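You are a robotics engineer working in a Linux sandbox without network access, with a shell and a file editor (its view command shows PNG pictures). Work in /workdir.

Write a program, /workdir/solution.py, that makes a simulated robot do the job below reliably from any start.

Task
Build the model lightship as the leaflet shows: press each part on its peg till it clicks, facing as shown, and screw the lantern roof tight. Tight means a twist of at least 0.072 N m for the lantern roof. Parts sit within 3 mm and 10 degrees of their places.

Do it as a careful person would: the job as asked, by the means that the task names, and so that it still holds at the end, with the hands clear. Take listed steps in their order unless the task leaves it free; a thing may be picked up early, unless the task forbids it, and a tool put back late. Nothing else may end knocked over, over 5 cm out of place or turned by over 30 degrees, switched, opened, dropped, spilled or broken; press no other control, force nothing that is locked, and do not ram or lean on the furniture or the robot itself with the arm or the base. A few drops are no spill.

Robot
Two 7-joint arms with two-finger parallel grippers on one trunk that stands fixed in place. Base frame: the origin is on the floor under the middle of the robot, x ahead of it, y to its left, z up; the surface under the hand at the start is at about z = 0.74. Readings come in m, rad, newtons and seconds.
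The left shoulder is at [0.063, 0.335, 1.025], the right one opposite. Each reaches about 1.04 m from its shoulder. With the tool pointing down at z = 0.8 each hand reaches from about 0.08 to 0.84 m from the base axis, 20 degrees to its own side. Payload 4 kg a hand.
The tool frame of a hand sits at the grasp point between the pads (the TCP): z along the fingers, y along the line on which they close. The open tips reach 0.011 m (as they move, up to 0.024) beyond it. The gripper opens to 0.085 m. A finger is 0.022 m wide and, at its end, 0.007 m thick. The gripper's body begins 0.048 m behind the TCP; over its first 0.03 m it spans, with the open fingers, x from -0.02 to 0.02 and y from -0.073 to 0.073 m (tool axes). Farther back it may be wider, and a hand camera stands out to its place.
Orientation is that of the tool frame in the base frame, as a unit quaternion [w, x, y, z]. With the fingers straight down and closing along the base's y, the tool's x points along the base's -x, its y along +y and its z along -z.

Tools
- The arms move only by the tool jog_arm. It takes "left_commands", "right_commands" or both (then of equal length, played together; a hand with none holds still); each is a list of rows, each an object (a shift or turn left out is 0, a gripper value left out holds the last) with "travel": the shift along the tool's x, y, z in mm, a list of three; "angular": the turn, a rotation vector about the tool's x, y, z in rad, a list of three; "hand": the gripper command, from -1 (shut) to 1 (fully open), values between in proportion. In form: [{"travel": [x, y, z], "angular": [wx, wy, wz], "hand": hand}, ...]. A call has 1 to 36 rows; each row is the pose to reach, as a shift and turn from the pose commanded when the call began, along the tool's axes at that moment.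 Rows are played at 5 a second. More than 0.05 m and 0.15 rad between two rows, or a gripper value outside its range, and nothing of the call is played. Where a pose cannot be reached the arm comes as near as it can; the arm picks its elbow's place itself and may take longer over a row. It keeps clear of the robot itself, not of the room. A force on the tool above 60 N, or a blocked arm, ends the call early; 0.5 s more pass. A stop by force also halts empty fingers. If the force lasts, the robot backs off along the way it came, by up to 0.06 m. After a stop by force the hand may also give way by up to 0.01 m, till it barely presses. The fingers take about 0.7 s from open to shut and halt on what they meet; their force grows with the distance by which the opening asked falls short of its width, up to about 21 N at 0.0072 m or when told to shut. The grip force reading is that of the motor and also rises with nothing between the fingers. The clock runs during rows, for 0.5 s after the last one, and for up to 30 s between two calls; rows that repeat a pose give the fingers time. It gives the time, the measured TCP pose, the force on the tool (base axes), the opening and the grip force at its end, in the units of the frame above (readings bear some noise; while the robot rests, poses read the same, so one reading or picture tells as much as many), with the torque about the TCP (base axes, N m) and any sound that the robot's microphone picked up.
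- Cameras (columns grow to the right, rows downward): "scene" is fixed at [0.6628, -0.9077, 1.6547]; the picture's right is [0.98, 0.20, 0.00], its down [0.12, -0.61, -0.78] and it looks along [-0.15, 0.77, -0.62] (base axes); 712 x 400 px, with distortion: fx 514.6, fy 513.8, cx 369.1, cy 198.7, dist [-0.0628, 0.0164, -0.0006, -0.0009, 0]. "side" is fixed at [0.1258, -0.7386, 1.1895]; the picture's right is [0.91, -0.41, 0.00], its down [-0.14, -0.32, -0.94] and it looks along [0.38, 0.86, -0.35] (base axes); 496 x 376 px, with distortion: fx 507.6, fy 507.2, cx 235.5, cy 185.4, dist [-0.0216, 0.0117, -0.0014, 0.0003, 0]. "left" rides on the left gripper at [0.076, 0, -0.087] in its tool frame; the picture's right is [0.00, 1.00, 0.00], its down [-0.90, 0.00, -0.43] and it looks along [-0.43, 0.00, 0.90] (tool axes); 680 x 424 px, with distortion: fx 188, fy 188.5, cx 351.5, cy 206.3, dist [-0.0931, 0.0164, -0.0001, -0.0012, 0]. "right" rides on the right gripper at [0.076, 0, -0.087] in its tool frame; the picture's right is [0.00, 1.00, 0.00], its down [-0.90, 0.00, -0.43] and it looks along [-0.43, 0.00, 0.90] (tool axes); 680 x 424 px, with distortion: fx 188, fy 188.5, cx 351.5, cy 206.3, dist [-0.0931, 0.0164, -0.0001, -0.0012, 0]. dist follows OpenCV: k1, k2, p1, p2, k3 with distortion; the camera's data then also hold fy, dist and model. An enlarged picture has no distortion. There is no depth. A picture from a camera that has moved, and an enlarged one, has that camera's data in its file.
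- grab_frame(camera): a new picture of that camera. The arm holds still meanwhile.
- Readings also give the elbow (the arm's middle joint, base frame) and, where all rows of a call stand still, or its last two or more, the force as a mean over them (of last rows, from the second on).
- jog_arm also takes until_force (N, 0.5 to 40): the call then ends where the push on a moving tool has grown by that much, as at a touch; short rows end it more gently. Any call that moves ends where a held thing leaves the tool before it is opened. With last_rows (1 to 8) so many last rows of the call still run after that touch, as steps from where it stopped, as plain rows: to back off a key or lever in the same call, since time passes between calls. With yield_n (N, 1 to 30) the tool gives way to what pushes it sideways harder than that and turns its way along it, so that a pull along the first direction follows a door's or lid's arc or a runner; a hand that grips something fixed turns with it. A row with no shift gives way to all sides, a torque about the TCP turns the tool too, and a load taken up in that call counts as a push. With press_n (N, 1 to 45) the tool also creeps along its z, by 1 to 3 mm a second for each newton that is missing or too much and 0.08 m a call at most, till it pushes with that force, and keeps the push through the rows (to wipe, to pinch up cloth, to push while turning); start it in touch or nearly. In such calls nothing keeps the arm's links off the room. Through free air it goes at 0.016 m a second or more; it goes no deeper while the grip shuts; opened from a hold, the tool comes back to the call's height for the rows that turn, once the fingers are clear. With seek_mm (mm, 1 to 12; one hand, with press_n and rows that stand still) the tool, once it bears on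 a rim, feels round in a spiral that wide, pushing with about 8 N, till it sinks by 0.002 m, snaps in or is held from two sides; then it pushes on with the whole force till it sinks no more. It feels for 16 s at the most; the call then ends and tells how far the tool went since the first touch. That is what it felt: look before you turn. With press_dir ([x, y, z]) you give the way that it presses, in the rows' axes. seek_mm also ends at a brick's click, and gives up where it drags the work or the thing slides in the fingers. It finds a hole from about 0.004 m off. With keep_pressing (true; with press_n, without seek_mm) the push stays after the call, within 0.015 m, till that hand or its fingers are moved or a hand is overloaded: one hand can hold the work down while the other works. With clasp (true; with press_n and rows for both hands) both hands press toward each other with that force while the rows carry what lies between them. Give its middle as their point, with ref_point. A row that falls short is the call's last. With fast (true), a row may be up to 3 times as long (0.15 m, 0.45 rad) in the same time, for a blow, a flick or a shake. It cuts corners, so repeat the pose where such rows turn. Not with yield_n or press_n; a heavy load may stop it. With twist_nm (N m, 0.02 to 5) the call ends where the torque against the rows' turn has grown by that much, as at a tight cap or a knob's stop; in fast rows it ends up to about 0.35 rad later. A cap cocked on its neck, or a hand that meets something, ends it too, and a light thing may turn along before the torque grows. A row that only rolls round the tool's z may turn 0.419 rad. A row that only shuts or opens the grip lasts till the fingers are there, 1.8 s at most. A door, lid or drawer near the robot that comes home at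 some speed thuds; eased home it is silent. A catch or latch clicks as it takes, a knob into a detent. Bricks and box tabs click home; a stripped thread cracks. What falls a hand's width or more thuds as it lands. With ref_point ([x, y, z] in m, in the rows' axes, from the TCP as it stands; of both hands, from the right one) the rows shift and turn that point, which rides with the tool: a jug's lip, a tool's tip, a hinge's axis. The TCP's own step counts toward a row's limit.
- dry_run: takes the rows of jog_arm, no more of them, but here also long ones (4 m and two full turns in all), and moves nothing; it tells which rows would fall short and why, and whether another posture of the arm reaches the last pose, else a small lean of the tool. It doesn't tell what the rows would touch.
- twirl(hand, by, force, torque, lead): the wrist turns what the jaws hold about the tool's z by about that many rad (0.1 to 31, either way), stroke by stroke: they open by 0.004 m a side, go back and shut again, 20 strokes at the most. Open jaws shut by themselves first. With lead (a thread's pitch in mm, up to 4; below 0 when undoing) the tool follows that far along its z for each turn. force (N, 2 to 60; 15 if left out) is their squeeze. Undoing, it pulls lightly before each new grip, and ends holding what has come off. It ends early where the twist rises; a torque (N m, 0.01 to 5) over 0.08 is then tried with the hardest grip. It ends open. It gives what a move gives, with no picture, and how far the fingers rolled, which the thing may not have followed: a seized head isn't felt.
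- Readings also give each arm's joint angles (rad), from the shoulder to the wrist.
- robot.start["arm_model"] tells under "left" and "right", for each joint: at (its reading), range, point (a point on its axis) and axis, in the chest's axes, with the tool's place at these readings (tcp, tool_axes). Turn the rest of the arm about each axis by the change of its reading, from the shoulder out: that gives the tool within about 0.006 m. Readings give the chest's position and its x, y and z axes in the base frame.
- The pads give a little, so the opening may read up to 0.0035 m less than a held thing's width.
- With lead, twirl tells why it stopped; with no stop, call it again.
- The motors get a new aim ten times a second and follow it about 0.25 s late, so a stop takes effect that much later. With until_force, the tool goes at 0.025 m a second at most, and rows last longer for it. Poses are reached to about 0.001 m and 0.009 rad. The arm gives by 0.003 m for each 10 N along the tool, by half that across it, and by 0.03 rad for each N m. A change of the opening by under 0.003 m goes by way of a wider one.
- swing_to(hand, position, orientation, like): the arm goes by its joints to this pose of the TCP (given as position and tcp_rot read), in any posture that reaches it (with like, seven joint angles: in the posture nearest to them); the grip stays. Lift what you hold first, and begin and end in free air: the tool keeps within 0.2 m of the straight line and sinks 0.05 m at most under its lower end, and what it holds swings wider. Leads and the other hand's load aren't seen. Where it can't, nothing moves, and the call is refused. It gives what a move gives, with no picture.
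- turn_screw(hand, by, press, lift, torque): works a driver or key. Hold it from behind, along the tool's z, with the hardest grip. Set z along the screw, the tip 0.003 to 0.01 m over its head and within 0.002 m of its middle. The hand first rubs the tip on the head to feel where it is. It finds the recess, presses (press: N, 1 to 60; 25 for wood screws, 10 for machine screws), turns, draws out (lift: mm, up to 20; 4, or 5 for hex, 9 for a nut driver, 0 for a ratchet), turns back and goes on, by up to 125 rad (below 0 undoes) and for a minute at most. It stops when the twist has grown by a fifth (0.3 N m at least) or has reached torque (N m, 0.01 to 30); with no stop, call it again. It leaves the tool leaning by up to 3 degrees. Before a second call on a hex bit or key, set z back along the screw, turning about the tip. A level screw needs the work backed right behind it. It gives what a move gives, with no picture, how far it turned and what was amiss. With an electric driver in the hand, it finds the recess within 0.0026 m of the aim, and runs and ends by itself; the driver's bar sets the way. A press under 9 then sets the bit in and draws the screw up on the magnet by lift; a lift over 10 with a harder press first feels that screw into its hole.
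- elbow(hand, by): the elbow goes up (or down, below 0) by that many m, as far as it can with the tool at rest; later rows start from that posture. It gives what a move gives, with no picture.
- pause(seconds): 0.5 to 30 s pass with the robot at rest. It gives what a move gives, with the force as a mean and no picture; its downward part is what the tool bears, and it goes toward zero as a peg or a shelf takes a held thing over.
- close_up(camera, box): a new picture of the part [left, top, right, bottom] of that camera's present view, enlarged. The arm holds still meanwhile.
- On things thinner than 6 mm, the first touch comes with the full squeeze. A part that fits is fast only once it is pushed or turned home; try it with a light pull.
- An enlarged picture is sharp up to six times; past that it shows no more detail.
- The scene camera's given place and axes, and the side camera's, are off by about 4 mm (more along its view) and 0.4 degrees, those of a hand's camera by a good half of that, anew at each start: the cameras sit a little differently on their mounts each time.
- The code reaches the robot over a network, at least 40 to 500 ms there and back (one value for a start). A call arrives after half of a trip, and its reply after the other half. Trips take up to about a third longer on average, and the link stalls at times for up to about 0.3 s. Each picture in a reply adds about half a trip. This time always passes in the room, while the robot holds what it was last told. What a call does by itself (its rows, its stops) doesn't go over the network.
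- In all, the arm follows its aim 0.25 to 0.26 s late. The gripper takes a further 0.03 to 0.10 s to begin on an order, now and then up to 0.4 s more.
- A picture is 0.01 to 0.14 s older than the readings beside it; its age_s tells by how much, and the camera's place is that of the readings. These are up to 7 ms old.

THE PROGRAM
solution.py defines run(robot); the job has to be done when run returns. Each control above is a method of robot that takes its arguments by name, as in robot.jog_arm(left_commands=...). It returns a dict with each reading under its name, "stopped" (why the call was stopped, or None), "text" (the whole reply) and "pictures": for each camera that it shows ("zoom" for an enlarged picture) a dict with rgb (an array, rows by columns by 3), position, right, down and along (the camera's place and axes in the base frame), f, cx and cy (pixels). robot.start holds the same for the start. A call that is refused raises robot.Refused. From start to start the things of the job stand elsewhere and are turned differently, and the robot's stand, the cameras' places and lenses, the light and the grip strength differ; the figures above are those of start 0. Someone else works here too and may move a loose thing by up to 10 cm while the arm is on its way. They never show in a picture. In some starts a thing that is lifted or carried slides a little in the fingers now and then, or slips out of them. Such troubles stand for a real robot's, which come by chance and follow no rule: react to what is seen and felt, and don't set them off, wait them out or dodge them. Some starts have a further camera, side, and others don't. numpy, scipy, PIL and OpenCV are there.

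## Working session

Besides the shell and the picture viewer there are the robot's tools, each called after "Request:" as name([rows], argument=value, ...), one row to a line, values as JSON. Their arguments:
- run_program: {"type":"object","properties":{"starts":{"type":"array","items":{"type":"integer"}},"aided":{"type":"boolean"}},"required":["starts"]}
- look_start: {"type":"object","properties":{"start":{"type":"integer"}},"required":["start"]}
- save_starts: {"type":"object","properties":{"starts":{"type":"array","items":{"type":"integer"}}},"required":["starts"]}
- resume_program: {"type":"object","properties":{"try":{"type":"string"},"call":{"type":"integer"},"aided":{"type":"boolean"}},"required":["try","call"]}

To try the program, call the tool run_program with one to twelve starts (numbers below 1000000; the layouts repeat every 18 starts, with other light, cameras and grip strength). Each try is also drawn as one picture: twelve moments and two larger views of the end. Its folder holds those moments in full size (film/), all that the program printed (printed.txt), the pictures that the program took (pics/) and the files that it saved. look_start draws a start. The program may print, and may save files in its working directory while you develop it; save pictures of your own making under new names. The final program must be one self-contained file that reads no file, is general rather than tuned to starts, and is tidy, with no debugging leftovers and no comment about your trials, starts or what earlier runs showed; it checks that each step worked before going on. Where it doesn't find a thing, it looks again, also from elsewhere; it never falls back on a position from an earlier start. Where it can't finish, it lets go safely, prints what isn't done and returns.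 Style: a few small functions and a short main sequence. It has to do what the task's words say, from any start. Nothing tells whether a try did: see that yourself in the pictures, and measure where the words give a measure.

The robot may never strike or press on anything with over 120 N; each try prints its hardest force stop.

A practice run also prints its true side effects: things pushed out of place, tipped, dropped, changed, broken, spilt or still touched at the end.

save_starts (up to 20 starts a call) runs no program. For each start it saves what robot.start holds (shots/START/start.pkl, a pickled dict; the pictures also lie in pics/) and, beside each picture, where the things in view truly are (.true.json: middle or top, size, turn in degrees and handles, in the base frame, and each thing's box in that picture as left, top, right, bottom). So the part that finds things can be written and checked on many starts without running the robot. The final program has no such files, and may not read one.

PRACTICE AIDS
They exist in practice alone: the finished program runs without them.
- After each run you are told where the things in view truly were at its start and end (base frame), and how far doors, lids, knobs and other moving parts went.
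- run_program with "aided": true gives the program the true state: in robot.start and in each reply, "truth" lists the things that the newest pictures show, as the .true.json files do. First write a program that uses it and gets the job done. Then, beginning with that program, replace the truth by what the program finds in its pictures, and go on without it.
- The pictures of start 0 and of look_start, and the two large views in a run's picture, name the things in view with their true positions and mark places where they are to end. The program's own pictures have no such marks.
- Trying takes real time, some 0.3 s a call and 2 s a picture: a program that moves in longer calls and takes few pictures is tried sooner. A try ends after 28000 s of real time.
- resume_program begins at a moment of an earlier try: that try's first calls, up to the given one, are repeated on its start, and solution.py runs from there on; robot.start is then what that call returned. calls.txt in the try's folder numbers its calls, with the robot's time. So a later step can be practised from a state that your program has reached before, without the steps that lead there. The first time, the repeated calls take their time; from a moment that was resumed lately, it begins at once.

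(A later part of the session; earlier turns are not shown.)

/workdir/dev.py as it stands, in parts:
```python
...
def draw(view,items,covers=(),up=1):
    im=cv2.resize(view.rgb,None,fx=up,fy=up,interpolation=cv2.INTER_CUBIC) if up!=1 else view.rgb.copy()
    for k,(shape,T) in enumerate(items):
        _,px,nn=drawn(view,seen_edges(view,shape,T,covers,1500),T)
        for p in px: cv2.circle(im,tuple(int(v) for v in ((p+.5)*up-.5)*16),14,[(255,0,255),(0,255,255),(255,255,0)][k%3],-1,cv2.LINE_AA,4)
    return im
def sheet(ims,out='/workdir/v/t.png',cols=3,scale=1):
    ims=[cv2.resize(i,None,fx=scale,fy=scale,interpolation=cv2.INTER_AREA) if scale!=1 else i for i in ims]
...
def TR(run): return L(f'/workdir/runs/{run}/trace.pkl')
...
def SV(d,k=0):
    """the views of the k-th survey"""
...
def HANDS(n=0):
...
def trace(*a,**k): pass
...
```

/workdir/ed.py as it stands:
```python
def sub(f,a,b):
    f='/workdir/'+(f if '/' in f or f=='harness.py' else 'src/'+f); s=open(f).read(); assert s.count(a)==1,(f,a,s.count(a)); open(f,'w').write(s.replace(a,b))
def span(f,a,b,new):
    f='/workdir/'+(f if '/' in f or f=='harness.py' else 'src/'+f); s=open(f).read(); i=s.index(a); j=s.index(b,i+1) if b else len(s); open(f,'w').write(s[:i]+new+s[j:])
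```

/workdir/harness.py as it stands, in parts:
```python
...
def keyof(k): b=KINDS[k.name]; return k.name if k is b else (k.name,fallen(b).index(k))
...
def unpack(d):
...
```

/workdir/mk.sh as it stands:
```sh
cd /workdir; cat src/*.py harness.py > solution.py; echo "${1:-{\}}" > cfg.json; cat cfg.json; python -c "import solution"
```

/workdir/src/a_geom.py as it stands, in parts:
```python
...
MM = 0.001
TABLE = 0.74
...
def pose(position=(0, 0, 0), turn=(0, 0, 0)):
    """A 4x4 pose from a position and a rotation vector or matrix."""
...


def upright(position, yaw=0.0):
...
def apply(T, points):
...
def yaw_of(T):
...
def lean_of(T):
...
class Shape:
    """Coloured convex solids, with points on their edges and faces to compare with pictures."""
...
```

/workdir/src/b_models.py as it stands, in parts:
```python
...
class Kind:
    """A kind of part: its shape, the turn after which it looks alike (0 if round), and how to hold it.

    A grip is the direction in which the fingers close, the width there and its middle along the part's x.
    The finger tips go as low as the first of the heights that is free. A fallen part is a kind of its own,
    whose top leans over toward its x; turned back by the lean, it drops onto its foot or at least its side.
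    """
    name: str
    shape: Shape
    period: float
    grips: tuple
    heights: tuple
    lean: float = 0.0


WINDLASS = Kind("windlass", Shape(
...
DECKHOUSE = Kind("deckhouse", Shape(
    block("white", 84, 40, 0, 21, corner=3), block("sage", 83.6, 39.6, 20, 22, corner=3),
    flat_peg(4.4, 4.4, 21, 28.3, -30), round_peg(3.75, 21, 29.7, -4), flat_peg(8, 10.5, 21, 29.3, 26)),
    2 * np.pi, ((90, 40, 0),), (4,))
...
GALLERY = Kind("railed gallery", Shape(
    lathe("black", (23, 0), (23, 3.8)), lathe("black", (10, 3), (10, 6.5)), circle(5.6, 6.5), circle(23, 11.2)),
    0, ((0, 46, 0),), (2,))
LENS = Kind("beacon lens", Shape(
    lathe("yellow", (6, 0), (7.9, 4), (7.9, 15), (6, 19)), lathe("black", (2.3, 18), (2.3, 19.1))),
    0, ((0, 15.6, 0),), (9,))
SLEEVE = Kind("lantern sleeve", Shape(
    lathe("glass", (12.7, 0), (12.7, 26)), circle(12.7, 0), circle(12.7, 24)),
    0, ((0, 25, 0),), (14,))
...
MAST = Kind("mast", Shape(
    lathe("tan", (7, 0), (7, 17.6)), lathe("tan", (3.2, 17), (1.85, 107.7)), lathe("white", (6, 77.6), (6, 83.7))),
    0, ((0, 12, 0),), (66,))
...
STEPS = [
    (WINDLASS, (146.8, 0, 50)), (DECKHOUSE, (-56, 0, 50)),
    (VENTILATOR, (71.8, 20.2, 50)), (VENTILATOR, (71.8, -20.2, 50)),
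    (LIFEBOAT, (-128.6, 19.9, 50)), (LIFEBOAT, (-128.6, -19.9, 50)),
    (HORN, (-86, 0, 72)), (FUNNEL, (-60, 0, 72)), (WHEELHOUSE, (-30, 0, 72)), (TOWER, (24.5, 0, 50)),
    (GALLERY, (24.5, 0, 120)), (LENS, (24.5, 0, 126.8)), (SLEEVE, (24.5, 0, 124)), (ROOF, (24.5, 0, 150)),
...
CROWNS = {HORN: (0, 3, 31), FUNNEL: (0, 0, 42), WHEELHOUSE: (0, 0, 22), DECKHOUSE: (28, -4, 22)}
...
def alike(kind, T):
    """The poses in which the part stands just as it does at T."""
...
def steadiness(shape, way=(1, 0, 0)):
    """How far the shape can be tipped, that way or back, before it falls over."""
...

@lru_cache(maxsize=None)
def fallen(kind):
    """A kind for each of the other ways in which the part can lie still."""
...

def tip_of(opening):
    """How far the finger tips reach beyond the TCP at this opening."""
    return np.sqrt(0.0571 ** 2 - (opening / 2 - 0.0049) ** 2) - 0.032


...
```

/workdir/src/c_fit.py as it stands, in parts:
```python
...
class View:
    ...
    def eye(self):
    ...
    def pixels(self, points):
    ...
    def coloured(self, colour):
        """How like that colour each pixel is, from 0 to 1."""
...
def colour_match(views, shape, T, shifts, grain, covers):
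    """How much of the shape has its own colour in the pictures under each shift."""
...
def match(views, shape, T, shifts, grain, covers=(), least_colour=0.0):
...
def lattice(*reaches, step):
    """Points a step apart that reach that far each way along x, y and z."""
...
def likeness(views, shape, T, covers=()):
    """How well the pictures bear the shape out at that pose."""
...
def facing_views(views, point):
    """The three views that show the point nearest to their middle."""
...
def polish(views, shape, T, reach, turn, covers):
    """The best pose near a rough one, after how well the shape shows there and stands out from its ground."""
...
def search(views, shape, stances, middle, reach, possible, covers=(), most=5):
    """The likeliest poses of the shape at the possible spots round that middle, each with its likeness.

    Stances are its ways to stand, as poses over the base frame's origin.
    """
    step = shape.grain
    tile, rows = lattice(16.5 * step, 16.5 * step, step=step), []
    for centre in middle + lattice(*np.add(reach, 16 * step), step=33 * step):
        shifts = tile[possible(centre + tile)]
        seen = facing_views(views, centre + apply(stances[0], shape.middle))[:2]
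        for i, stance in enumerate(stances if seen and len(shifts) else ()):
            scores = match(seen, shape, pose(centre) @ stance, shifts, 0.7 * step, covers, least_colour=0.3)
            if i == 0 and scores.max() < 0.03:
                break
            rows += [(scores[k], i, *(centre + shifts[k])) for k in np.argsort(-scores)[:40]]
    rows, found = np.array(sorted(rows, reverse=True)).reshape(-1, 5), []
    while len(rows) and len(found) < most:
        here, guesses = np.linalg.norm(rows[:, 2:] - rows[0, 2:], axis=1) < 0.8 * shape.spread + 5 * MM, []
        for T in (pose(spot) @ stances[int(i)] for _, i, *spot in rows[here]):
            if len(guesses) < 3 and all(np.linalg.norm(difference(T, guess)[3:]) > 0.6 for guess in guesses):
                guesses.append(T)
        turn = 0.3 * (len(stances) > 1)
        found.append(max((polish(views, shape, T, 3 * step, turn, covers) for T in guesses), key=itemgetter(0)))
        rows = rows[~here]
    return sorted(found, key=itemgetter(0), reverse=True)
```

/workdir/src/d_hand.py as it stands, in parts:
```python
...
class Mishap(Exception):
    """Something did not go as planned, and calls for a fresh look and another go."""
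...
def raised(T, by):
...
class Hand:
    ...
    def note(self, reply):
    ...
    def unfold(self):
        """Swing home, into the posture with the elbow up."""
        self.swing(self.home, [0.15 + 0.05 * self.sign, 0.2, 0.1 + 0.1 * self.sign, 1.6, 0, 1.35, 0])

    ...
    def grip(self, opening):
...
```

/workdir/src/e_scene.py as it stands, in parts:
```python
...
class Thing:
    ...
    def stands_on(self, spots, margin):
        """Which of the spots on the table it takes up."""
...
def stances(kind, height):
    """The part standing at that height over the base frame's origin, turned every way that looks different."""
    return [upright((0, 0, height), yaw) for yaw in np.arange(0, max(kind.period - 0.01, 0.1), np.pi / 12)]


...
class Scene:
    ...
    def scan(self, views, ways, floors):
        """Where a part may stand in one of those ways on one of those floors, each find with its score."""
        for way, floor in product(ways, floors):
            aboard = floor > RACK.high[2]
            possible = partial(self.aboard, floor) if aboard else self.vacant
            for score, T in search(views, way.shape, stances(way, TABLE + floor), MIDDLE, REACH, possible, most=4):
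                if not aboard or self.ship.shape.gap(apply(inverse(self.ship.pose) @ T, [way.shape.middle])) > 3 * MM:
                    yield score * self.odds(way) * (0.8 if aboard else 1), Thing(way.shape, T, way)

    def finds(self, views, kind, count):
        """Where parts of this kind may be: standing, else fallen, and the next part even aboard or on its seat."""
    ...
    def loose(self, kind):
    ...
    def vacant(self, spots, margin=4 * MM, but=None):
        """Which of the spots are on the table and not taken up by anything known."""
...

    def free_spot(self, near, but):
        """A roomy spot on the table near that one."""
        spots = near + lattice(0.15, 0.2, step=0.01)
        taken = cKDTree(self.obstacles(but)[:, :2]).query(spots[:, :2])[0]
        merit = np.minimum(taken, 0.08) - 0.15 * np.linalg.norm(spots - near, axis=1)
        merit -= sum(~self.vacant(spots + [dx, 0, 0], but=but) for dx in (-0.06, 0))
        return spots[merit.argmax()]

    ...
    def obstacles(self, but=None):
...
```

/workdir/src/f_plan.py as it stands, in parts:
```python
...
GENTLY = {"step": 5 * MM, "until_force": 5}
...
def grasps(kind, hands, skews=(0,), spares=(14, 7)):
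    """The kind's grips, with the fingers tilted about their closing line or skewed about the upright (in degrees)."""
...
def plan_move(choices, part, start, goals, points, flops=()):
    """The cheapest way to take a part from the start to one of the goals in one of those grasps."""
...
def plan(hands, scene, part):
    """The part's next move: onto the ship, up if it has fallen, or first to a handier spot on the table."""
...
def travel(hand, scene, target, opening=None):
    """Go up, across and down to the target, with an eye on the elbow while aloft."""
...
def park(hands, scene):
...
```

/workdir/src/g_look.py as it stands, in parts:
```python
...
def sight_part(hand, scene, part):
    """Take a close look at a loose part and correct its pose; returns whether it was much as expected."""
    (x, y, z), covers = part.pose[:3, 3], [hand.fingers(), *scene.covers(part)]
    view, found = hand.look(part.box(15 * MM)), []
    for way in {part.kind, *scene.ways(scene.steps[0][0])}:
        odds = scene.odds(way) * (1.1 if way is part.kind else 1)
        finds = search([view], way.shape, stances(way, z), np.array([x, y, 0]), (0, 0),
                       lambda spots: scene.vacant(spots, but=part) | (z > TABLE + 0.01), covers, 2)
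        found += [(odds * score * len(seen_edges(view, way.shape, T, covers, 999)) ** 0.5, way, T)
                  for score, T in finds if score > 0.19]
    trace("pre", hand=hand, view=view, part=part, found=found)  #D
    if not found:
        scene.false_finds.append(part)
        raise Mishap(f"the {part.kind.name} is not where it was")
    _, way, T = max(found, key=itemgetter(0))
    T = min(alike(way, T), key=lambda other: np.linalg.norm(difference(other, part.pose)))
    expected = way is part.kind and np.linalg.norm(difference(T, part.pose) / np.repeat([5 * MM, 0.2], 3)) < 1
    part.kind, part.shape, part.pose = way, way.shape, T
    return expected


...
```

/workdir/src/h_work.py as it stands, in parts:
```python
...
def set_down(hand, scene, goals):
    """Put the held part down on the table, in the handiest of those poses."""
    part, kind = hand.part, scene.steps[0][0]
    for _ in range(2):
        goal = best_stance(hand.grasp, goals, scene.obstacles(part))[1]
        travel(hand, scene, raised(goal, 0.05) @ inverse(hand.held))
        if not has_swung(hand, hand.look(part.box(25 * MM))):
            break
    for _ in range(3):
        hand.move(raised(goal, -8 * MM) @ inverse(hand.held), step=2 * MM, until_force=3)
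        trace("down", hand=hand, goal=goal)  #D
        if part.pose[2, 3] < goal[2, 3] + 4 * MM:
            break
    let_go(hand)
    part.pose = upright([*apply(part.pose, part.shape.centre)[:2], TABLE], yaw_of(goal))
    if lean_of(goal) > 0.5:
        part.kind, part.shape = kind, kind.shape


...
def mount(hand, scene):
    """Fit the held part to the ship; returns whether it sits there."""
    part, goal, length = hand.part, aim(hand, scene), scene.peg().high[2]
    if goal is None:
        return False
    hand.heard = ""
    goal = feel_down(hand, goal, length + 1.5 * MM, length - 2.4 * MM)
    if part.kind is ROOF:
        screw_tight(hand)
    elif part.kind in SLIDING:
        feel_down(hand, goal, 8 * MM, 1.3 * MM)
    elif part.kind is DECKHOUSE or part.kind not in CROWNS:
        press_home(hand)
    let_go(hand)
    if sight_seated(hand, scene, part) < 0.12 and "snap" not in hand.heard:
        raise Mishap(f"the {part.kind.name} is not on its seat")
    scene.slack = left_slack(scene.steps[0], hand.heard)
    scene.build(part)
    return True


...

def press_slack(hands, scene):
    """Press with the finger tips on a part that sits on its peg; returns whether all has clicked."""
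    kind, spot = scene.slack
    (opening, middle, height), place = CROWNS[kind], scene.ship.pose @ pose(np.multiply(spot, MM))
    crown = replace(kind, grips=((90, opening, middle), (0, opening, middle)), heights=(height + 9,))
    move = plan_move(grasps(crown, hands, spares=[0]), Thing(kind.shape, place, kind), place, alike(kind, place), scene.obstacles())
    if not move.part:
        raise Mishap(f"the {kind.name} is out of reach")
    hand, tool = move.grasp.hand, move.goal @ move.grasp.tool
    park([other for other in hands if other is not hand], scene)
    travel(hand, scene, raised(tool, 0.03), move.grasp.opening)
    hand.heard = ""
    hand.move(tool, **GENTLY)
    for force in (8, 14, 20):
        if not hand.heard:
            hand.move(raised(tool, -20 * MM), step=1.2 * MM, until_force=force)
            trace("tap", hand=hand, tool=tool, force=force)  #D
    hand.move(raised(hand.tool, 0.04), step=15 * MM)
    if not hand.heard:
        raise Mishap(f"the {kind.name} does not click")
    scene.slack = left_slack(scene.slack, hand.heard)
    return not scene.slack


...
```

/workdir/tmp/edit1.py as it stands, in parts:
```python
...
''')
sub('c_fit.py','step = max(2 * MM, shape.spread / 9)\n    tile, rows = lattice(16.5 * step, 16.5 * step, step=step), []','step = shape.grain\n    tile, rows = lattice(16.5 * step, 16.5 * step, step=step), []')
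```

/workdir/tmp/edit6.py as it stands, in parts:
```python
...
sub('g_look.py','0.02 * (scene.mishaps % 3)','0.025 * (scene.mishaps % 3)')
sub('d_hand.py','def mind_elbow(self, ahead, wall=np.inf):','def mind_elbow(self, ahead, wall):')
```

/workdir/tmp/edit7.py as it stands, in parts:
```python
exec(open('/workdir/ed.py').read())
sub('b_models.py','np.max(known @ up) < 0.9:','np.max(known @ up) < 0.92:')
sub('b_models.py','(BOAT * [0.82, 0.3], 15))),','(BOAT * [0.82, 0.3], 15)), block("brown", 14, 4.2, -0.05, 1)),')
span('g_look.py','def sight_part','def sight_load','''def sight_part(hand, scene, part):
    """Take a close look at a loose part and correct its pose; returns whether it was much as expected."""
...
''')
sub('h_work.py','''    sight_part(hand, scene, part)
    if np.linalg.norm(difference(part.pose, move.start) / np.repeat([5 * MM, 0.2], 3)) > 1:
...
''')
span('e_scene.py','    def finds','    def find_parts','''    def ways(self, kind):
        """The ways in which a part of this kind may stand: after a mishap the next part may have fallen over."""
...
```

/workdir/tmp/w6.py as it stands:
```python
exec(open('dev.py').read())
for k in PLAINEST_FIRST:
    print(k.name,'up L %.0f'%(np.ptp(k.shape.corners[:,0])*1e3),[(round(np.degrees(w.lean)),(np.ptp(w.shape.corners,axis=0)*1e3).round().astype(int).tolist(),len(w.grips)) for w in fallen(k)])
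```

```bash
cd /workdir; export OMP_NUM_THREADS=1 OPENBLAS_NUM_THREADS=1; cat > tmp/ed1.py <<'E'
from ed import *
sub('b_models.py','''    whose top leans over toward its x; turned back by the lean, it drops onto its foot or at least its side.
    """''','''    whose top leans over toward its x; turned back by the lean, it drops onto its foot or at least its side.
    A propped one lies with one end on something.
    """''')
sub('b_models.py','''    lean: float = 0.0
''','''    lean: float = 0.0
    propped: bool = False
''')
span('b_models.py','@lru_cache(maxsize=None)\ndef fallen','def tip_of','''def laid(kind, turn, lean, propped=False):
    """The kind of a part that is turned so and laid on the table."""
    lowest = ((kind.shape.corners - kind.shape.centre) @ turn[2]).min()
    rest = pose(([0, 0, -lowest] - turn @ kind.shape.centre) / MM, turn)
    shape = Shape(*[(colour, apply(rest, points)) for colour, points in kind.shape.solids])
    x, y = shape.skin[:, :2].T / MM
    grips = [(90, np.ptp(y[np.abs(x - at) < 7]), at) for at in sorted(np.arange(x.min(), x.max(), 2.5), key=abs)]
    heights = (1.5, *np.arange(4, shape.high[2] / MM - 8, 6))
    return Kind(kind.name, shape, 2 * np.pi, tuple(grip for grip in grips if grip[1] > 10), heights, lean, propped)


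def flat_ways(kind):
    """A kind for each side, other than its foot, on which the part can lie still."""
    planes = ConvexHull(kind.shape.corners - kind.shape.centre).equations
    known = [(0, 0, 1), (0, 0, -1 if kind in (LENS, SLEEVE) else 1)]
    for plane in planes[np.argsort(-planes[:, 3])]:
        up = -plane[:3]
        if (planes @ [*(plane[3] * up), 1]).max() < 1e-6 and np.max(known @ up) < 0.975:
            known += [apply(T, up) for T in alike(kind, np.eye(4))]
            across = np.cross(up, [0, 0, 1]) + [1e-4, 0, 0]
            across /= np.linalg.norm(across)
            turn = np.array([np.cross(across, up), across, up])
            lean = lean_of(turn) - max(steadiness(kind.shape, np.cross(across, [0, 0, 1])) - 0.4, 0)
            way = laid(kind, turn, lean if lean < 1.75 else 1.75 if kind in (GALLERY, DECKHOUSE) else 1.2)
            if steadiness(way.shape) > 0.15:
                yield way


@lru_cache(maxsize=None)
def fallen(kind):
    """The ways in which the part can lie: flat or, if it is long, with either end propped up."""
    ways = list(flat_ways(kind))
    for way, sign in [(kind, 1), *product(ways, (1, -1))]:
        length = way.shape.high[0] - way.shape.low[0]
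        if length > 40 * MM:
            tilt = sign * np.arcsin(18 * MM / length)
            ways.append(laid(way, pose(turn=(0, tilt, 0))[:3, :3], way.lean + tilt, propped=True))
    return ways


''')
sub('e_scene.py','''partial(self.aboard, floor) if aboard else self.vacant
''','''partial(self.aboard, floor) if aboard else partial(self.suits, way)
''')
sub('e_scene.py','''    def free_spot(self, near, but):
        """A roomy spot on the table near that one."""
        spots = near + lattice(0.15, 0.2, step=0.01)
''','''    def suits(self, way, spots, but=None):
        """At which of the spots on the table a part may lie that way; what props one up is the ship's base."""
        if way.propped:
            return self.ship.stands_on(spots, way.shape.spread) & ~self.ship.stands_on(spots, -0.01)
        return self.vacant(spots, but=but)

    def free_spot(self, near, but, reach=(0.15, 0.2)):
        """A roomy spot on the table near that one."""
        spots = near + lattice(*reach, step=0.01)
''')
sub('g_look.py','scene.vacant(spots, but=part) | (z > TABLE + 0.01)','scene.suits(way, spots, part) | (z > TABLE + 0.01)')
sub('h_work.py','if lean_of(goal) > 0.5:','if lean_of(goal) > 0.1:')
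span('h_work.py','def press_slack','    hand.heard = ""\n    hand.move(tool, **GENTLY)','''def reach_top(hands, scene, part, opening, middle, height):
    """Bring the finger tips, that far apart, over the spot at that x and height on the part (mm); returns the grasp."""
    crown = replace(part.kind, grips=((90, opening, middle), (0, opening, middle)), heights=(height + 9,), lean=0)
    move = plan_move(grasps(crown, hands, spares=[0]), part, part.pose, alike(part.kind, part.pose), scene.obstacles())
    if not move.part:
        raise Mishap(f"the {part.kind.name} is out of reach")
    part.pose, hand = move.goal, move.grasp.hand
    park([other for other in hands if other is not hand], scene)
    travel(hand, scene, raised(part.pose @ move.grasp.tool, 0.03), move.grasp.opening)
    return move.grasp


def draw_clear(hands, scene, part):
    """Lay the shut finger tips on a part that they can't get round, and draw it a little toward the open table."""
    grasp = reach_top(hands, scene, part, 0, 0, part.shape.high[2] / MM)
    hand = grasp.hand
    if sight_part(hand, scene, part):
        tool, way = part.pose @ grasp.tool, scene.free_spot(part.pose[:3, 3], part, (0.04, 0.04)) - part.pose[:3, 3]
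        if not hand.move(tool, **GENTLY):
            hand.move(raised(tool, -25 * MM), step=MM, until_force=2)
            trace("tap", hand=hand, tool=tool, force=2)  #D
            hand.move(pose(18 * MM * way / (np.linalg.norm(way) + MM)) @ hand.tool, step=1.5 * MM, press_n=2)
            trace("tap", hand=hand, tool=tool, force=2)  #D
        hand.move(raised(hand.tool, 0.04), step=15 * MM)
        raise Mishap(f"the {part.kind.name} was hemmed in")


def press_slack(hands, scene):
    """Press with the finger tips on a part that sits on its peg; returns whether all has clicked."""
    kind, spot = scene.slack
    part = Thing(kind.shape, scene.ship.pose @ pose(np.multiply(spot, MM)), kind)
    grasp = reach_top(hands, scene, part, *CROWNS[kind])
    hand, tool = grasp.hand, part.pose @ grasp.tool
''')
sub('h_work.py','''    if not move.part:
        raise Mishap(f"no {kind.name} is in sight and in reach")
''','''    if not move.part:
        if not (scene.mishaps and scene.loose(kind)):
            raise Mishap(f"no {kind.name} is in sight and in reach")
        draw_clear(hands, scene, scene.loose(kind)[0])
        return False
''')
sub('d_hand.py','''        """Swing home, into the posture with the elbow up."""
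''','''        """Swing home, into the posture with the elbow up; an elbow that stands far out is raised first."""
        if self.sign * (self.reply[self.side + "_elbow"][1] - self.shoulder[1]) > 0.1:
            self.note(self.robot.elbow(hand=self.side, by=0.2))
''')
E
PYTHONPATH=. python tmp/ed1.py; python tmp/w6.py; cat > tmp/w7.py <<'E'
exec(open('dev.py').read())
STEPS[:]=[STEPS[i] for i in [15,9,10,11,12,13,16,2,3,0,1,4,5,6,7,8,14]]
d=TR('027_start33'); ev=[e for e in d['trace'] if e['tag']=='scene']; vs=SV(d,3); hands=HANDS()
sc=unpack(ev[3]['scene']); sc.mishaps=1
for kind in (GALLERY,MAST):
    sc.parts=[p for p in sc.parts if p.kind.name!=kind.name]; sc.steps=[s for s in sc.steps if s[0] is kind]+[s for s in sc.steps if s[0] is not kind]
    t0=time.time(); f=sorted(sc.finds(vs,kind,1),key=lambda x:-x[0]); print('%.0fs'%(time.time()-t0))
    for s,p in f[:6]: print('  ',f'{s:.2f} {keyof(p.kind)} lean {np.degrees(p.kind.lean):.0f} {(p.pose[:3,3]*1e3).round()} yaw {np.degrees(yaw_of(p.pose)):.0f} mid {(apply(p.pose,p.shape.middle)*1e3).round()}')
    p=f[0][1]; sc.parts.append(p); t0=time.time(); m=plan(hands,sc,p); g=m.grasp
    print('%.0fs'%(time.time()-t0),*([] if g is None else ['cost %.1f'%m.cost,g.hand.side,'up' if lean_of(m.goal)>.1 else 'final' if m.final else 'relay','tilt %.0f'%np.degrees(np.pi-lean_of(g.tool)),'skew %.0f'%np.degrees(np.arcsin(g.tool[0,1])),'tip',apply(g.tool,[0,0,.024])*1e3,g.opening]),flush=True)
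E
python tmp/w7.py
```

```text
deckhouse up L 84 [(100, [47, 85, 37], 19), (100, [47, 85, 37], 19), (100, [85, 41, 30], 34), (53, [30, 84, 40], 12), (53, [30, 84, 40], 12), (38, [30, 40, 84], 12), (38, [30, 40, 84], 12), (12, [87, 40, 43], 35), (123, [42, 85, 30], 17), (78, [45, 85, 45], 18), (123, [42, 85, 30], 17), (78, [45, 85, 45], 18), (113, [87, 41, 42], 35), (88, [87, 41, 45], 35)]
mast up L 14 [(91, [108, 14, 14], 18), (100, [108, 14, 28], 19), (81, [108, 14, 26], 19)]
railed gallery up L 46 [(100, [46, 46, 11], 19), (23, [47, 46, 28], 18), (123, [47, 46, 28], 18), (77, [47, 46, 28], 18)]
wheelhouse up L 26 [(69, [34, 26, 22], 14), (64, [24, 34, 26], 10), (55, [24, 26, 34], 10)]
lifeboat up L 45 [(66, [16, 45, 15], 7), (69, [16, 45, 15], 7), (69, [18, 45, 17], 8), (24, [41, 16, 28], 17)]
lantern roof up L 30 [(88, [30, 29, 29], 12), (69, [30, 30, 24], 12)]
light tower up L 31 [(92, [108, 30, 30], 31), (102, [108, 30, 42], 32), (82, [108, 30, 32], 32)]
beacon lens up L 16 [(81, [19, 16, 16], 8)]
funnel up L 19 [(89, [42, 19, 19], 17), (69, [19, 19, 42], 8), (114, [46, 19, 35], 19), (64, [46, 19, 35], 19)]
buoy up L 18 [(89, [34, 18, 20], 12)]
fog horn up L 19 [(90, [34, 20, 17], 14), (90, [34, 20, 17], 14), (90, [34, 18, 18], 14), (90, [34, 18, 18], 14), (72, [39, 18, 21], 16), (89, [34, 18, 21], 14), (89, [34, 18, 21], 14)]
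ventilator up L 14 [(90, [34, 15, 16], 14), (90, [34, 15, 16], 14), (90, [34, 17, 17], 14), (90, [34, 17, 17], 14), (90, [34, 16, 14], 14)]
windlass up L 16 [(67, [20, 24, 16], 9), (56, [20, 16, 24], 9)]
lantern sleeve up L 25 [(69, [26, 25, 25], 11)]
8s
   0.46 railed gallery lean 0 [479.  22. 740.] yaw -0 mid [479.  22. 746.]
   0.22 ('railed gallery', 3) lean 77 [484.  19. 754.] yaw 173 mid [482.  20. 768.]
   0.19 ('railed gallery', 2) lean 123 [483.  20. 754.] yaw 34 mid [482.  19. 768.]
   0.17 ('railed gallery', 0) lean 100 [484.  21. 754.] yaw 116 mid [484.  21. 759.]
   0.17 railed gallery lean 0 [484.  21. 754.] yaw 0 mid [484.  21. 759.]
   0.16 ('railed gallery', 1) lean 23 [483.  20. 754.] yaw -110 mid [483.  19. 768.]
37s
13s
   0.13 ('mast', 0) lean 91 [492. -60. 754.] yaw -134 mid [478. -74. 761.]
   0.09 ('mast', 2) lean 81 [492. -63. 754.] yaw -130 mid [479. -78. 767.]
   0.04 ('mast', 1) lean 100 [557. 259. 790.] yaw -90 mid [557. 241. 804.]
   0.04 ('mast', 0) lean 91 [559. 268. 790.] yaw -91 mid [559. 249. 797.]
   0.04 ('mast', 2) lean 81 [560. 256. 790.] yaw -83 mid [562. 237. 803.]
   0.04 mast lean 0 [512. -41. 754.] yaw -0 mid [512. -41. 808.]
2s cost 11.9 right up tilt 16 skew -0 tip [34.853 -0.     5.586] 0.027932722681765602
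```

```bash
cd /workdir; export OMP_NUM_THREADS=1 OPENBLAS_NUM_THREADS=1; cat > tmp/w8.py <<'E'
exec(open('dev.py').read())
STEPS[:]=[STEPS[i] for i in [15,9,10,11,12,13,16,2,3,0,1,4,5,6,7,8,14]]
d=TR('027_start33'); ev=[e for e in d['trace'] if e['tag']=='scene']; vs=SV(d,3)
sc=unpack(ev[3]['scene'])
way=fallen(MAST)[1]; print(way.shape.grain,way.shape.spread,way.shape.middle)
c=np.array([.491,-.057,0]); shifts=lattice(.012,.012,step=way.shape.grain); seen=facing_views(vs,c+[0,0,.75])[:2]
for yaw in range(-150,-119,3):
    T=upright(c+[0,0,TABLE],np.radians(yaw)); s=match(seen,way.shape,T,shifts,.7*way.shape.grain); cm=colour_match(seen,way.shape,T,shifts,.7*way.shape.grain,())
    print(yaw,'%.3f %.3f'%(s.max(),cm.max()),shifts[s.argmax()]*1e3)
print('suits',sc.suits(way,np.array([c])))
s,T=polish(vs,way.shape,upright(c+[0,0,TABLE],np.radians(-135)),.008,.3,()); print(s,T[:3,3],np.degrees(yaw_of(T)))
ims=[]
for v in facing_views(vs,c+[0,0,.75]):
    im=draw(v,[(way.shape,T)],up=3); p=(v.pixels(apply(T,way.shape.middle))*3).astype(int); x0,y0=np.clip(p-200,0,v.size*3-400)
    ims.append(im[y0:y0+400,x0:x0+400]); print(likeness([v],way.shape,T),colour_match([v],way.shape,T,np.zeros((1,3)),.0006,()))
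    m=cv2.resize(np.uint8(v.coloured('tan')*255),None,fx=3,fy=3); ims.append(np.dstack([m[y0:y0+400,x0:x0+400]]*3))
sheet(ims,cols=4)
shifts=lattice(.046,.046,step=way.shape.grain)
print([round(float(match(seen,way.shape,upright(c+[0,0,TABLE],np.radians(y)),shifts,.002,(),.3).max()),3) for y in range(0,360,15)])
E
python tmp/w8.py
```

```text
0.002786544536353119 0.0724413991311532 [0.019 0.    0.014]
-150 0.096 0.392 [ 0.  0. -0.]
-147 0.149 0.498 [ 0.  0. -0.]
-144 0.221 0.589 [ 0.  0. -0.]
-141 0.323 0.673 [ 0.  0. -0.]
-138 0.323 0.679 [ 0.  0. -0.]
-135 0.257 0.627 [ 0.  0. -0.]
-132 0.191 0.556 [ 0.  0. -0.]
-129 0.100 0.440 [ 0.  0. -0.]
-126 0.075 0.363 [ 2.787 -2.787 -0.   ]
-123 0.054 0.345 [ 5.573 -5.573 -0.   ]
-120 0.050 0.326 [ 5.573 -5.573 -0.   ]
suits [ True]
0.37727501739613895 [ 0.491 -0.058  0.74 ] -137.51657936527445
0.432750216694278 [0.731]
0.28340269581184746 [0.644]
0.44348681790899014 [0.761]
[0.034, 0.037, 0.075, 0.083, 0.045, 0.054, 0.037, 0.026, 0.03, 0.072, 0.027, 0.024, 0.029, 0.031, 0.093, 0.246, 0.046, 0.032, 0.028, 0.027, 0.026, 0.049, 0.031, 0.031]
```

View /workdir/v/t.png

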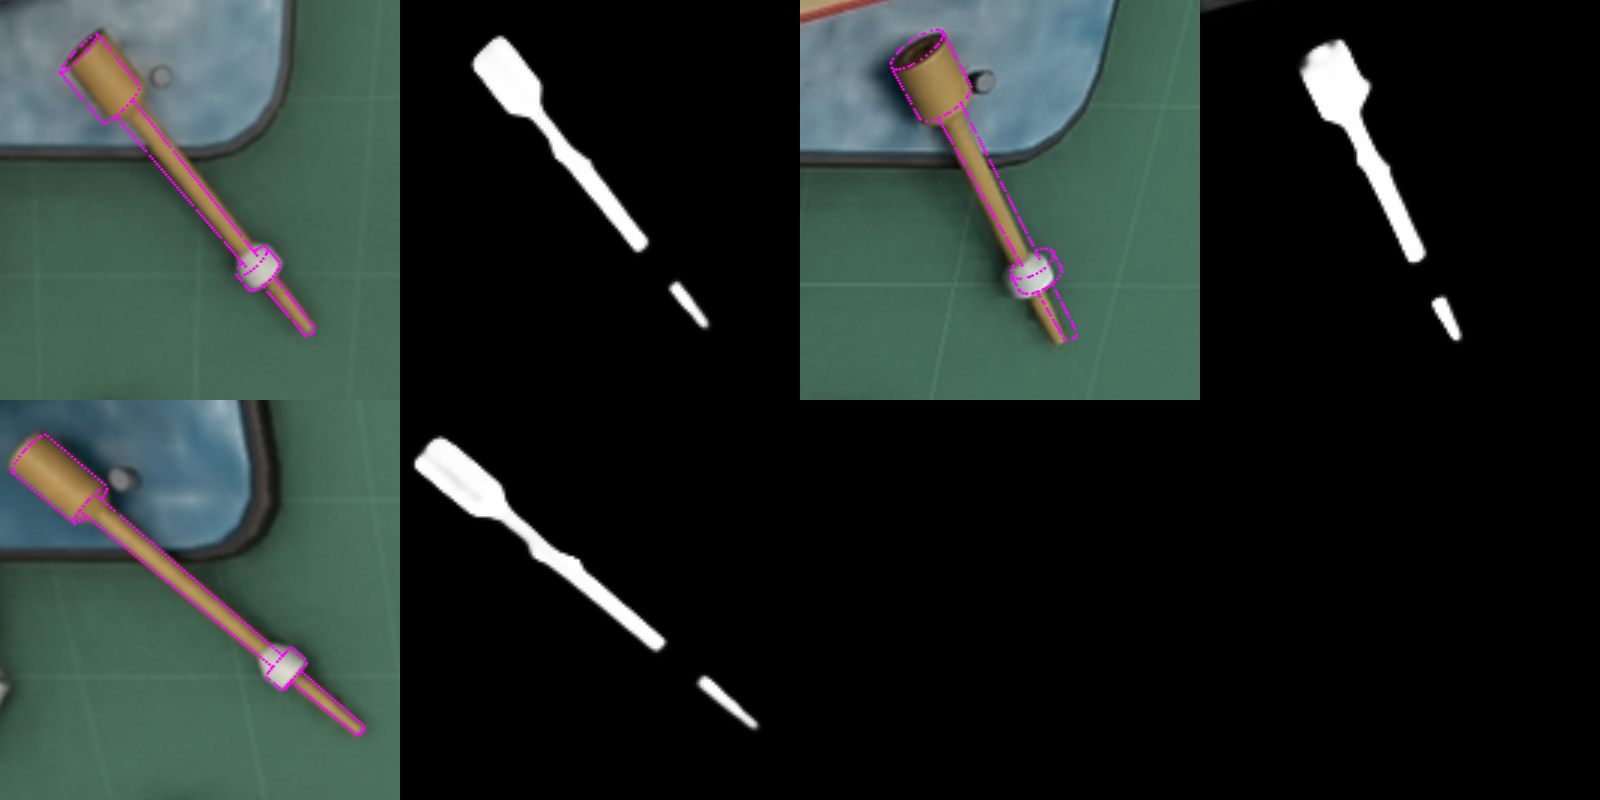

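```bash
cd /workdir; export OMP_NUM_THREADS=1 OPENBLAS_NUM_THREADS=1; cat > tmp/ed1.py <<'E'
from ed import *
sub('c_fit.py','scores.max() < 0.03:','scores.max() < (0.03 if shape.spread < 0.05 else 0.01):')
sub('e_scene.py','''    return [upright((0, 0, height), yaw) for yaw in np.arange(0, max(kind.period - 0.01, 0.1), np.pi / 12)]''','''    step = np.pi / (12 if kind.shape.spread < 0.05 else 24)
    return [upright((0, 0, height), yaw) for yaw in np.arange(0, max(kind.period - 0.01, 0.1), step)]''')
E
PYTHONPATH=. python tmp/ed1.py; sed -i 's/sc.mishaps=1$/sc.mishaps=1; sc.flops=[Move(part=Thing(HULL,None,DECKHOUSE),start=np.eye(4),grasp=Grasp(None,np.eye(4),0,0,0))]/' tmp/w7.py; python tmp/w7.py
```

```text
20s
   0.46 railed gallery lean 0 [479.  22. 740.] yaw -0 mid [479.  22. 746.]
   0.42 ('railed gallery', 0) lean 100 [479.  22. 740.] yaw 58 mid [479.  22. 746.]
   0.35 ('railed gallery', 1) lean 23 [480.  22. 740.] yaw -166 mid [479.  21. 754.]
   0.35 ('railed gallery', 3) lean 77 [480.  21. 740.] yaw 139 mid [479.  21. 754.]
   0.35 ('railed gallery', 2) lean 123 [478.  20. 740.] yaw -124 mid [479.  21. 754.]
   0.22 ('railed gallery', 3) lean 77 [484.  19. 754.] yaw 173 mid [482.  20. 768.]
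41s
86s
   0.30 ('mast', 1) lean 100 [491. -58. 740.] yaw -138 mid [477. -70. 754.]
   0.14 ('mast', 2) lean 81 [492. -59. 740.] yaw -139 mid [478. -71. 753.]
   0.13 ('mast', 0) lean 91 [492. -60. 754.] yaw -134 mid [478. -74. 761.]
   0.09 ('mast', 2) lean 81 [492. -63. 754.] yaw -130 mid [479. -78. 767.]
   0.08 ('mast', 0) lean 91 [463. -83. 740.] yaw 45 mid [477. -69. 747.]
   0.07 ('mast', 1) lean 100 [493. -58. 754.] yaw -138 mid [479. -70. 768.]
3s cost 20.6 right up tilt 16 skew -0 tip [39.249 -0.     5.58 ] 0.027932722681765602
```

```bash
cd /workdir; export OMP_NUM_THREADS=1 OPENBLAS_NUM_THREADS=1; cat > tmp/ed1.py <<'E'
from ed import *
sub('harness.py',"            t0=time.time()\n","            t0=time.time()\n            if len(CALLS)>=CTX.get('calls',1e9): CTX['stop']=0; raise KeyboardInterrupt\n")
E
PYTHONPATH=. python tmp/ed1.py; bash mk.sh '{"calls":6}'
```

```text
{"calls":6}
```

Request:
run_program(starts=[32,158,194,34], aided=true)

```text
start 32: the program ran to its end; ended at 25 s after 6 calls; force stops 0; side effects: none; picture: runs/029_start32/film.png
truly, at the start (base frame, m): lightship hull middle [0.507, 0.128, 0.771], turned -90.0 degrees; railed gallery middle [0.389, 0.051, 0.746], turned -92.0 degrees; beacon lens middle [0.297, 0.187, 0.749], turned 43.0 degrees; lantern sleeve middle [0.351, -0.1, 0.753], turned -163.0 degrees; deckhouse middle [0.576, 0.416, 0.755], turned -135.0 degrees; windlass middle [0.394, 0.418, 0.75], turned 174.0 degrees; lifeboat middle [0.29, 0.333, 0.747], turned 53.0 degrees; lifeboat middle [0.454, 0.446, 0.747], turned 23.0 degrees; ventilator middle [0.356, -0.025, 0.757], turned 148.0 degrees; ventilator middle [0.226, 0.354, 0.757], turned 51.0 degrees; wheelhouse middle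 [0.265, 0.049, 0.751], turned -55.0 degrees; ship funnel middle [0.346, 0.351, 0.761], turned -178.0 degrees; fog horn middle [0.367, 0.128, 0.757], turned 147.0 degrees; light tower middle [0.374, 0.244, 0.793], turned 83.0 degrees; lantern roof middle [0.327, -0.196, 0.752], turned 11.0 degrees; mast middle [0.443, -0.14, 0.8], turned -90.0 degrees
truly, at the end (base frame, m): lightship hull middle [0.507, 0.128, 0.771], turned -90.0 degrees; railed gallery middle [0.389, 0.051, 0.746], turned -92.0 degrees; beacon lens middle [0.297, 0.187, 0.749], turned 43.0 degrees; lantern sleeve middle [0.351, -0.1, 0.753], turned -163.0 degrees; deckhouse middle [0.576, 0.416, 0.755], turned -135.0 degrees; windlass middle [0.394, 0.418, 0.75], turned 174.0 degrees; lifeboat middle [0.29, 0.333, 0.747], turned 53.0 degrees; lifeboat middle [0.454, 0.446, 0.747], turned 23.0 degrees; ventilator middle [0.356, -0.025, 0.757], turned 148.0 degrees; ventilator middle [0.226, 0.354, 0.757], turned 51.0 degrees; wheelhouse middle [0.265, 0.049, 0.751], turned -55.0 degrees; ship funnel middle [0.346, 0.351, 0.761], turned -178.0 degrees; fog horn middle [0.367, 0.128, 0.757], turned 147.0 degrees; light tower middle [0.374, 0.244, 0.793], turned 83.0 degrees; lantern roof middle [0.327, -0.196, 0.752], turned 11.0 degrees; mast middle [0.443, -0.14, 0.8], turned -90.0 degrees
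   ! 2 elbow  {'left hand out of reach, approached as far as the arm can': 'row 1'}
halted
calls 6 t 24.5 real 25 cpu 1 {'jog_arm': 4, 'close_up': 2, 'pause': 0, 'twirl': 0, 'swing_to': 16, 'elbow': 3} max elbow y 0.5309

start 158: the program ran to its end; ended at 23 s after 6 calls; force stops 0; side effects: none; picture: runs/029_start158/film.png
truly, at the start (base frame, m): lightship hull middle [0.507, 0.128, 0.771], turned -90.0 degrees; railed gallery middle [0.389, 0.051, 0.746], turned -92.0 degrees; beacon lens middle [0.297, 0.187, 0.749], turned 43.0 degrees; lantern sleeve middle [0.351, -0.1, 0.753], turned -163.0 degrees; deckhouse middle [0.576, 0.416, 0.755], turned -135.0 degrees; windlass middle [0.394, 0.418, 0.75], turned 174.0 degrees; lifeboat middle [0.29, 0.333, 0.747], turned 53.0 degrees; lifeboat middle [0.454, 0.446, 0.747], turned 23.0 degrees; ventilator middle [0.356, -0.025, 0.757], turned 148.0 degrees; ventilator middle [0.226, 0.354, 0.757], turned 51.0 degrees; wheelhouse middle [0.265, 0.049, 0.751], turned -55.0 degrees; ship funnel middle [0.346, 0.351, 0.761], turned -178.0 degrees; fog horn middle [0.367, 0.128, 0.757], turned 147.0 degrees; light tower middle [0.374, 0.244, 0.793], turned 83.0 degrees; lantern roof middle [0.327, -0.196, 0.752], turned 11.0 degrees; mast middle [0.443, -0.14, 0.8], turned -90.0 degrees
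truly, at the end (base frame, m): lightship hull middle [0.507, 0.128, 0.771], turned -90.0 degrees; railed gallery middle [0.389, 0.051, 0.746], turned -92.0 degrees; beacon lens middle [0.297, 0.187, 0.749], turned 43.0 degrees; lantern sleeve middle [0.351, -0.1, 0.753], turned -163.0 degrees; deckhouse middle [0.576, 0.416, 0.755], turned -135.0 degrees; windlass middle [0.394, 0.418, 0.75], turned 174.0 degrees; lifeboat middle [0.29, 0.333, 0.747], turned 53.0 degrees; lifeboat middle [0.454, 0.446, 0.747], turned 23.0 degrees; ventilator middle [0.356, -0.025, 0.757], turned 148.0 degrees; ventilator middle [0.226, 0.354, 0.757], turned 51.0 degrees; wheelhouse middle [0.265, 0.049, 0.751], turned -55.0 degrees; ship funnel middle [0.346, 0.351, 0.761], turned -178.0 degrees; fog horn middle [0.367, 0.128, 0.757], turned 147.0 degrees; light tower middle [0.374, 0.244, 0.793], turned 83.0 degrees; lantern roof middle [0.327, -0.196, 0.752], turned 11.0 degrees; mast middle [0.443, -0.14, 0.8], turned -90.0 degrees
   ! 2 elbow  {'left hand out of reach, approached as far as the arm can': 'row 1'}
halted
calls 6 t 22.9 real 23 cpu 1 {'jog_arm': 4, 'close_up': 2, 'pause': 0, 'twirl': 0, 'swing_to': 15, 'elbow': 3} max elbow y 0.5199

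start 194: the program ran to its end; ended at 21 s after 6 calls; force stops 0; side effects: none; picture: runs/029_start194/film.png
truly, at the start (base frame, m): lightship hull middle [0.507, 0.128, 0.771], turned -90.0 degrees; railed gallery middle [0.389, 0.051, 0.746], turned -92.0 degrees; beacon lens middle [0.297, 0.186, 0.749], turned 43.0 degrees; lantern sleeve middle [0.351, -0.1, 0.753], turned -164.0 degrees; deckhouse middle [0.576, 0.415, 0.755], turned -135.0 degrees; windlass middle [0.394, 0.418, 0.75], turned 174.0 degrees; lifeboat middle [0.29, 0.333, 0.747], turned 53.0 degrees; lifeboat middle [0.455, 0.445, 0.747], turned 23.0 degrees; ventilator middle [0.356, -0.025, 0.757], turned 148.0 degrees; ventilator middle [0.226, 0.354, 0.757], turned 51.0 degrees; wheelhouse middle [0.265, 0.049, 0.751], turned -55.0 degrees; ship funnel middle [0.346, 0.351, 0.761], turned -178.0 degrees; fog horn middle [0.367, 0.128, 0.757], turned 147.0 degrees; light tower middle [0.375, 0.244, 0.793], turned 82.0 degrees; lantern roof middle [0.327, -0.196, 0.752], turned 11.0 degrees; mast middle [0.443, -0.14, 0.8], turned -90.0 degrees
truly, at the end (base frame, m): lightship hull middle [0.507, 0.128, 0.771], turned -90.0 degrees; railed gallery middle [0.389, 0.051, 0.746], turned -92.0 degrees; beacon lens middle [0.297, 0.186, 0.749], turned 43.0 degrees; lantern sleeve middle [0.351, -0.1, 0.753], turned -164.0 degrees; deckhouse middle [0.576, 0.415, 0.755], turned -135.0 degrees; windlass middle [0.394, 0.418, 0.75], turned 174.0 degrees; lifeboat middle [0.29, 0.333, 0.747], turned 53.0 degrees; lifeboat middle [0.455, 0.445, 0.747], turned 23.0 degrees; ventilator middle [0.356, -0.025, 0.757], turned 148.0 degrees; ventilator middle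 [0.226, 0.354, 0.757], turned 51.0 degrees; wheelhouse middle [0.265, 0.049, 0.751], turned -55.0 degrees; ship funnel middle [0.346, 0.351, 0.761], turned -178.0 degrees; fog horn middle [0.367, 0.128, 0.757], turned 147.0 degrees; light tower middle [0.375, 0.244, 0.793], turned 82.0 degrees; lantern roof middle [0.327, -0.196, 0.752], turned 11.0 degrees; mast middle [0.443, -0.14, 0.8], turned -90.0 degrees
   ! 2 elbow  {'left hand out of reach, approached as far as the arm can': 'row 1'}
halted
calls 6 t 21.4 real 22 cpu 1 {'jog_arm': 3, 'close_up': 2, 'pause': 0, 'twirl': 0, 'swing_to': 15, 'elbow': 2} max elbow y 0.5071

start 34: the program ran to its end; ended at 22 s after 6 calls; force stops 0; side effects: none; picture: runs/029_start34/film.png
truly, at the start (base frame, m): lightship hull middle [0.595, 0.005, 0.771], turned -90.0 degrees; railed gallery middle [0.477, -0.214, 0.746], turned 98.0 degrees; beacon lens middle [0.378, 0.08, 0.749], turned -64.0 degrees; lantern sleeve middle [0.709, -0.287, 0.753], turned 64.0 degrees; deckhouse middle [0.366, -0.048, 0.755], turned -88.0 degrees; windlass middle [0.44, 0.392, 0.75], turned -139.0 degrees; lifeboat middle [0.468, 0.111, 0.747], turned -63.0 degrees; lifeboat middle [0.434, 0.306, 0.747], turned 122.0 degrees; ventilator middle [0.369, -0.269, 0.757], turned 93.0 degrees; ventilator middle [0.418, 0.199, 0.757], turned 0.0 degrees; wheelhouse middle [0.554, 0.287, 0.751], turned -79.0 degrees; ship funnel middle [0.468, -0.084, 0.761], turned -92.0 degrees; fog horn middle [0.632, 0.28, 0.757], turned 2.0 degrees; light tower middle [0.388, 0.245, 0.793], turned -39.0 degrees; lantern roof middle [0.471, -0.019, 0.752], turned -29.0 degrees; mast middle [0.543, -0.24, 0.8], turned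 -90.0 degrees
truly, at the end (base frame, m): lightship hull middle [0.595, 0.005, 0.771], turned -90.0 degrees; railed gallery middle [0.477, -0.214, 0.746], turned 98.0 degrees; beacon lens middle [0.378, 0.08, 0.749], turned -64.0 degrees; lantern sleeve middle [0.709, -0.287, 0.753], turned 64.0 degrees; deckhouse middle [0.366, -0.048, 0.755], turned -88.0 degrees; windlass middle [0.44, 0.392, 0.75], turned -139.0 degrees; lifeboat middle [0.468, 0.111, 0.747], turned -63.0 degrees; lifeboat middle [0.434, 0.306, 0.747], turned 122.0 degrees; ventilator middle [0.369, -0.269, 0.757], turned 93.0 degrees; ventilator middle [0.418, 0.199, 0.757], turned 0.0 degrees; wheelhouse middle [0.554, 0.287, 0.751], turned -79.0 degrees; ship funnel middle [0.468, -0.084, 0.761], turned -92.0 degrees; fog horn middle [0.632, 0.28, 0.757], turned 2.0 degrees; light tower middle [0.388, 0.245, 0.793], turned -39.0 degrees; lantern roof middle [0.471, -0.019, 0.752], turned -29.0 degrees; mast middle [0.543, -0.24, 0.8], turned -90.0 degrees
   ! 1 elbow  {'right hand out of reach, approached as far as the arm can': 'row 1'}
halted
calls 6 t 21.8 real 20 cpu 1 {'jog_arm': 3, 'close_up': 2, 'pause': 0, 'twirl': 0, 'swing_to': 14, 'elbow': 2} max elbow y 0.3472
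```

```bash
cd /workdir; rm -f tmp/labturn; bash mk.sh '{"halt":3,"cap":2400,"try":"027_start33","call":256,"lab":[[15,9,-10,-16,-2,-3]]}'; sed -n 254,258p runs/027_start33/calls.txt
```

```text
{"halt":3,"cap":2400,"try":"027_start33","call":256,"lab":[[15,9,-10,-16,-2,-3]]}
254 446.3 s close_up
255 448.9 s jog_arm
256 451.4 s swing_to
257 482.8 s jog_arm
258 482.9 s close_up
```

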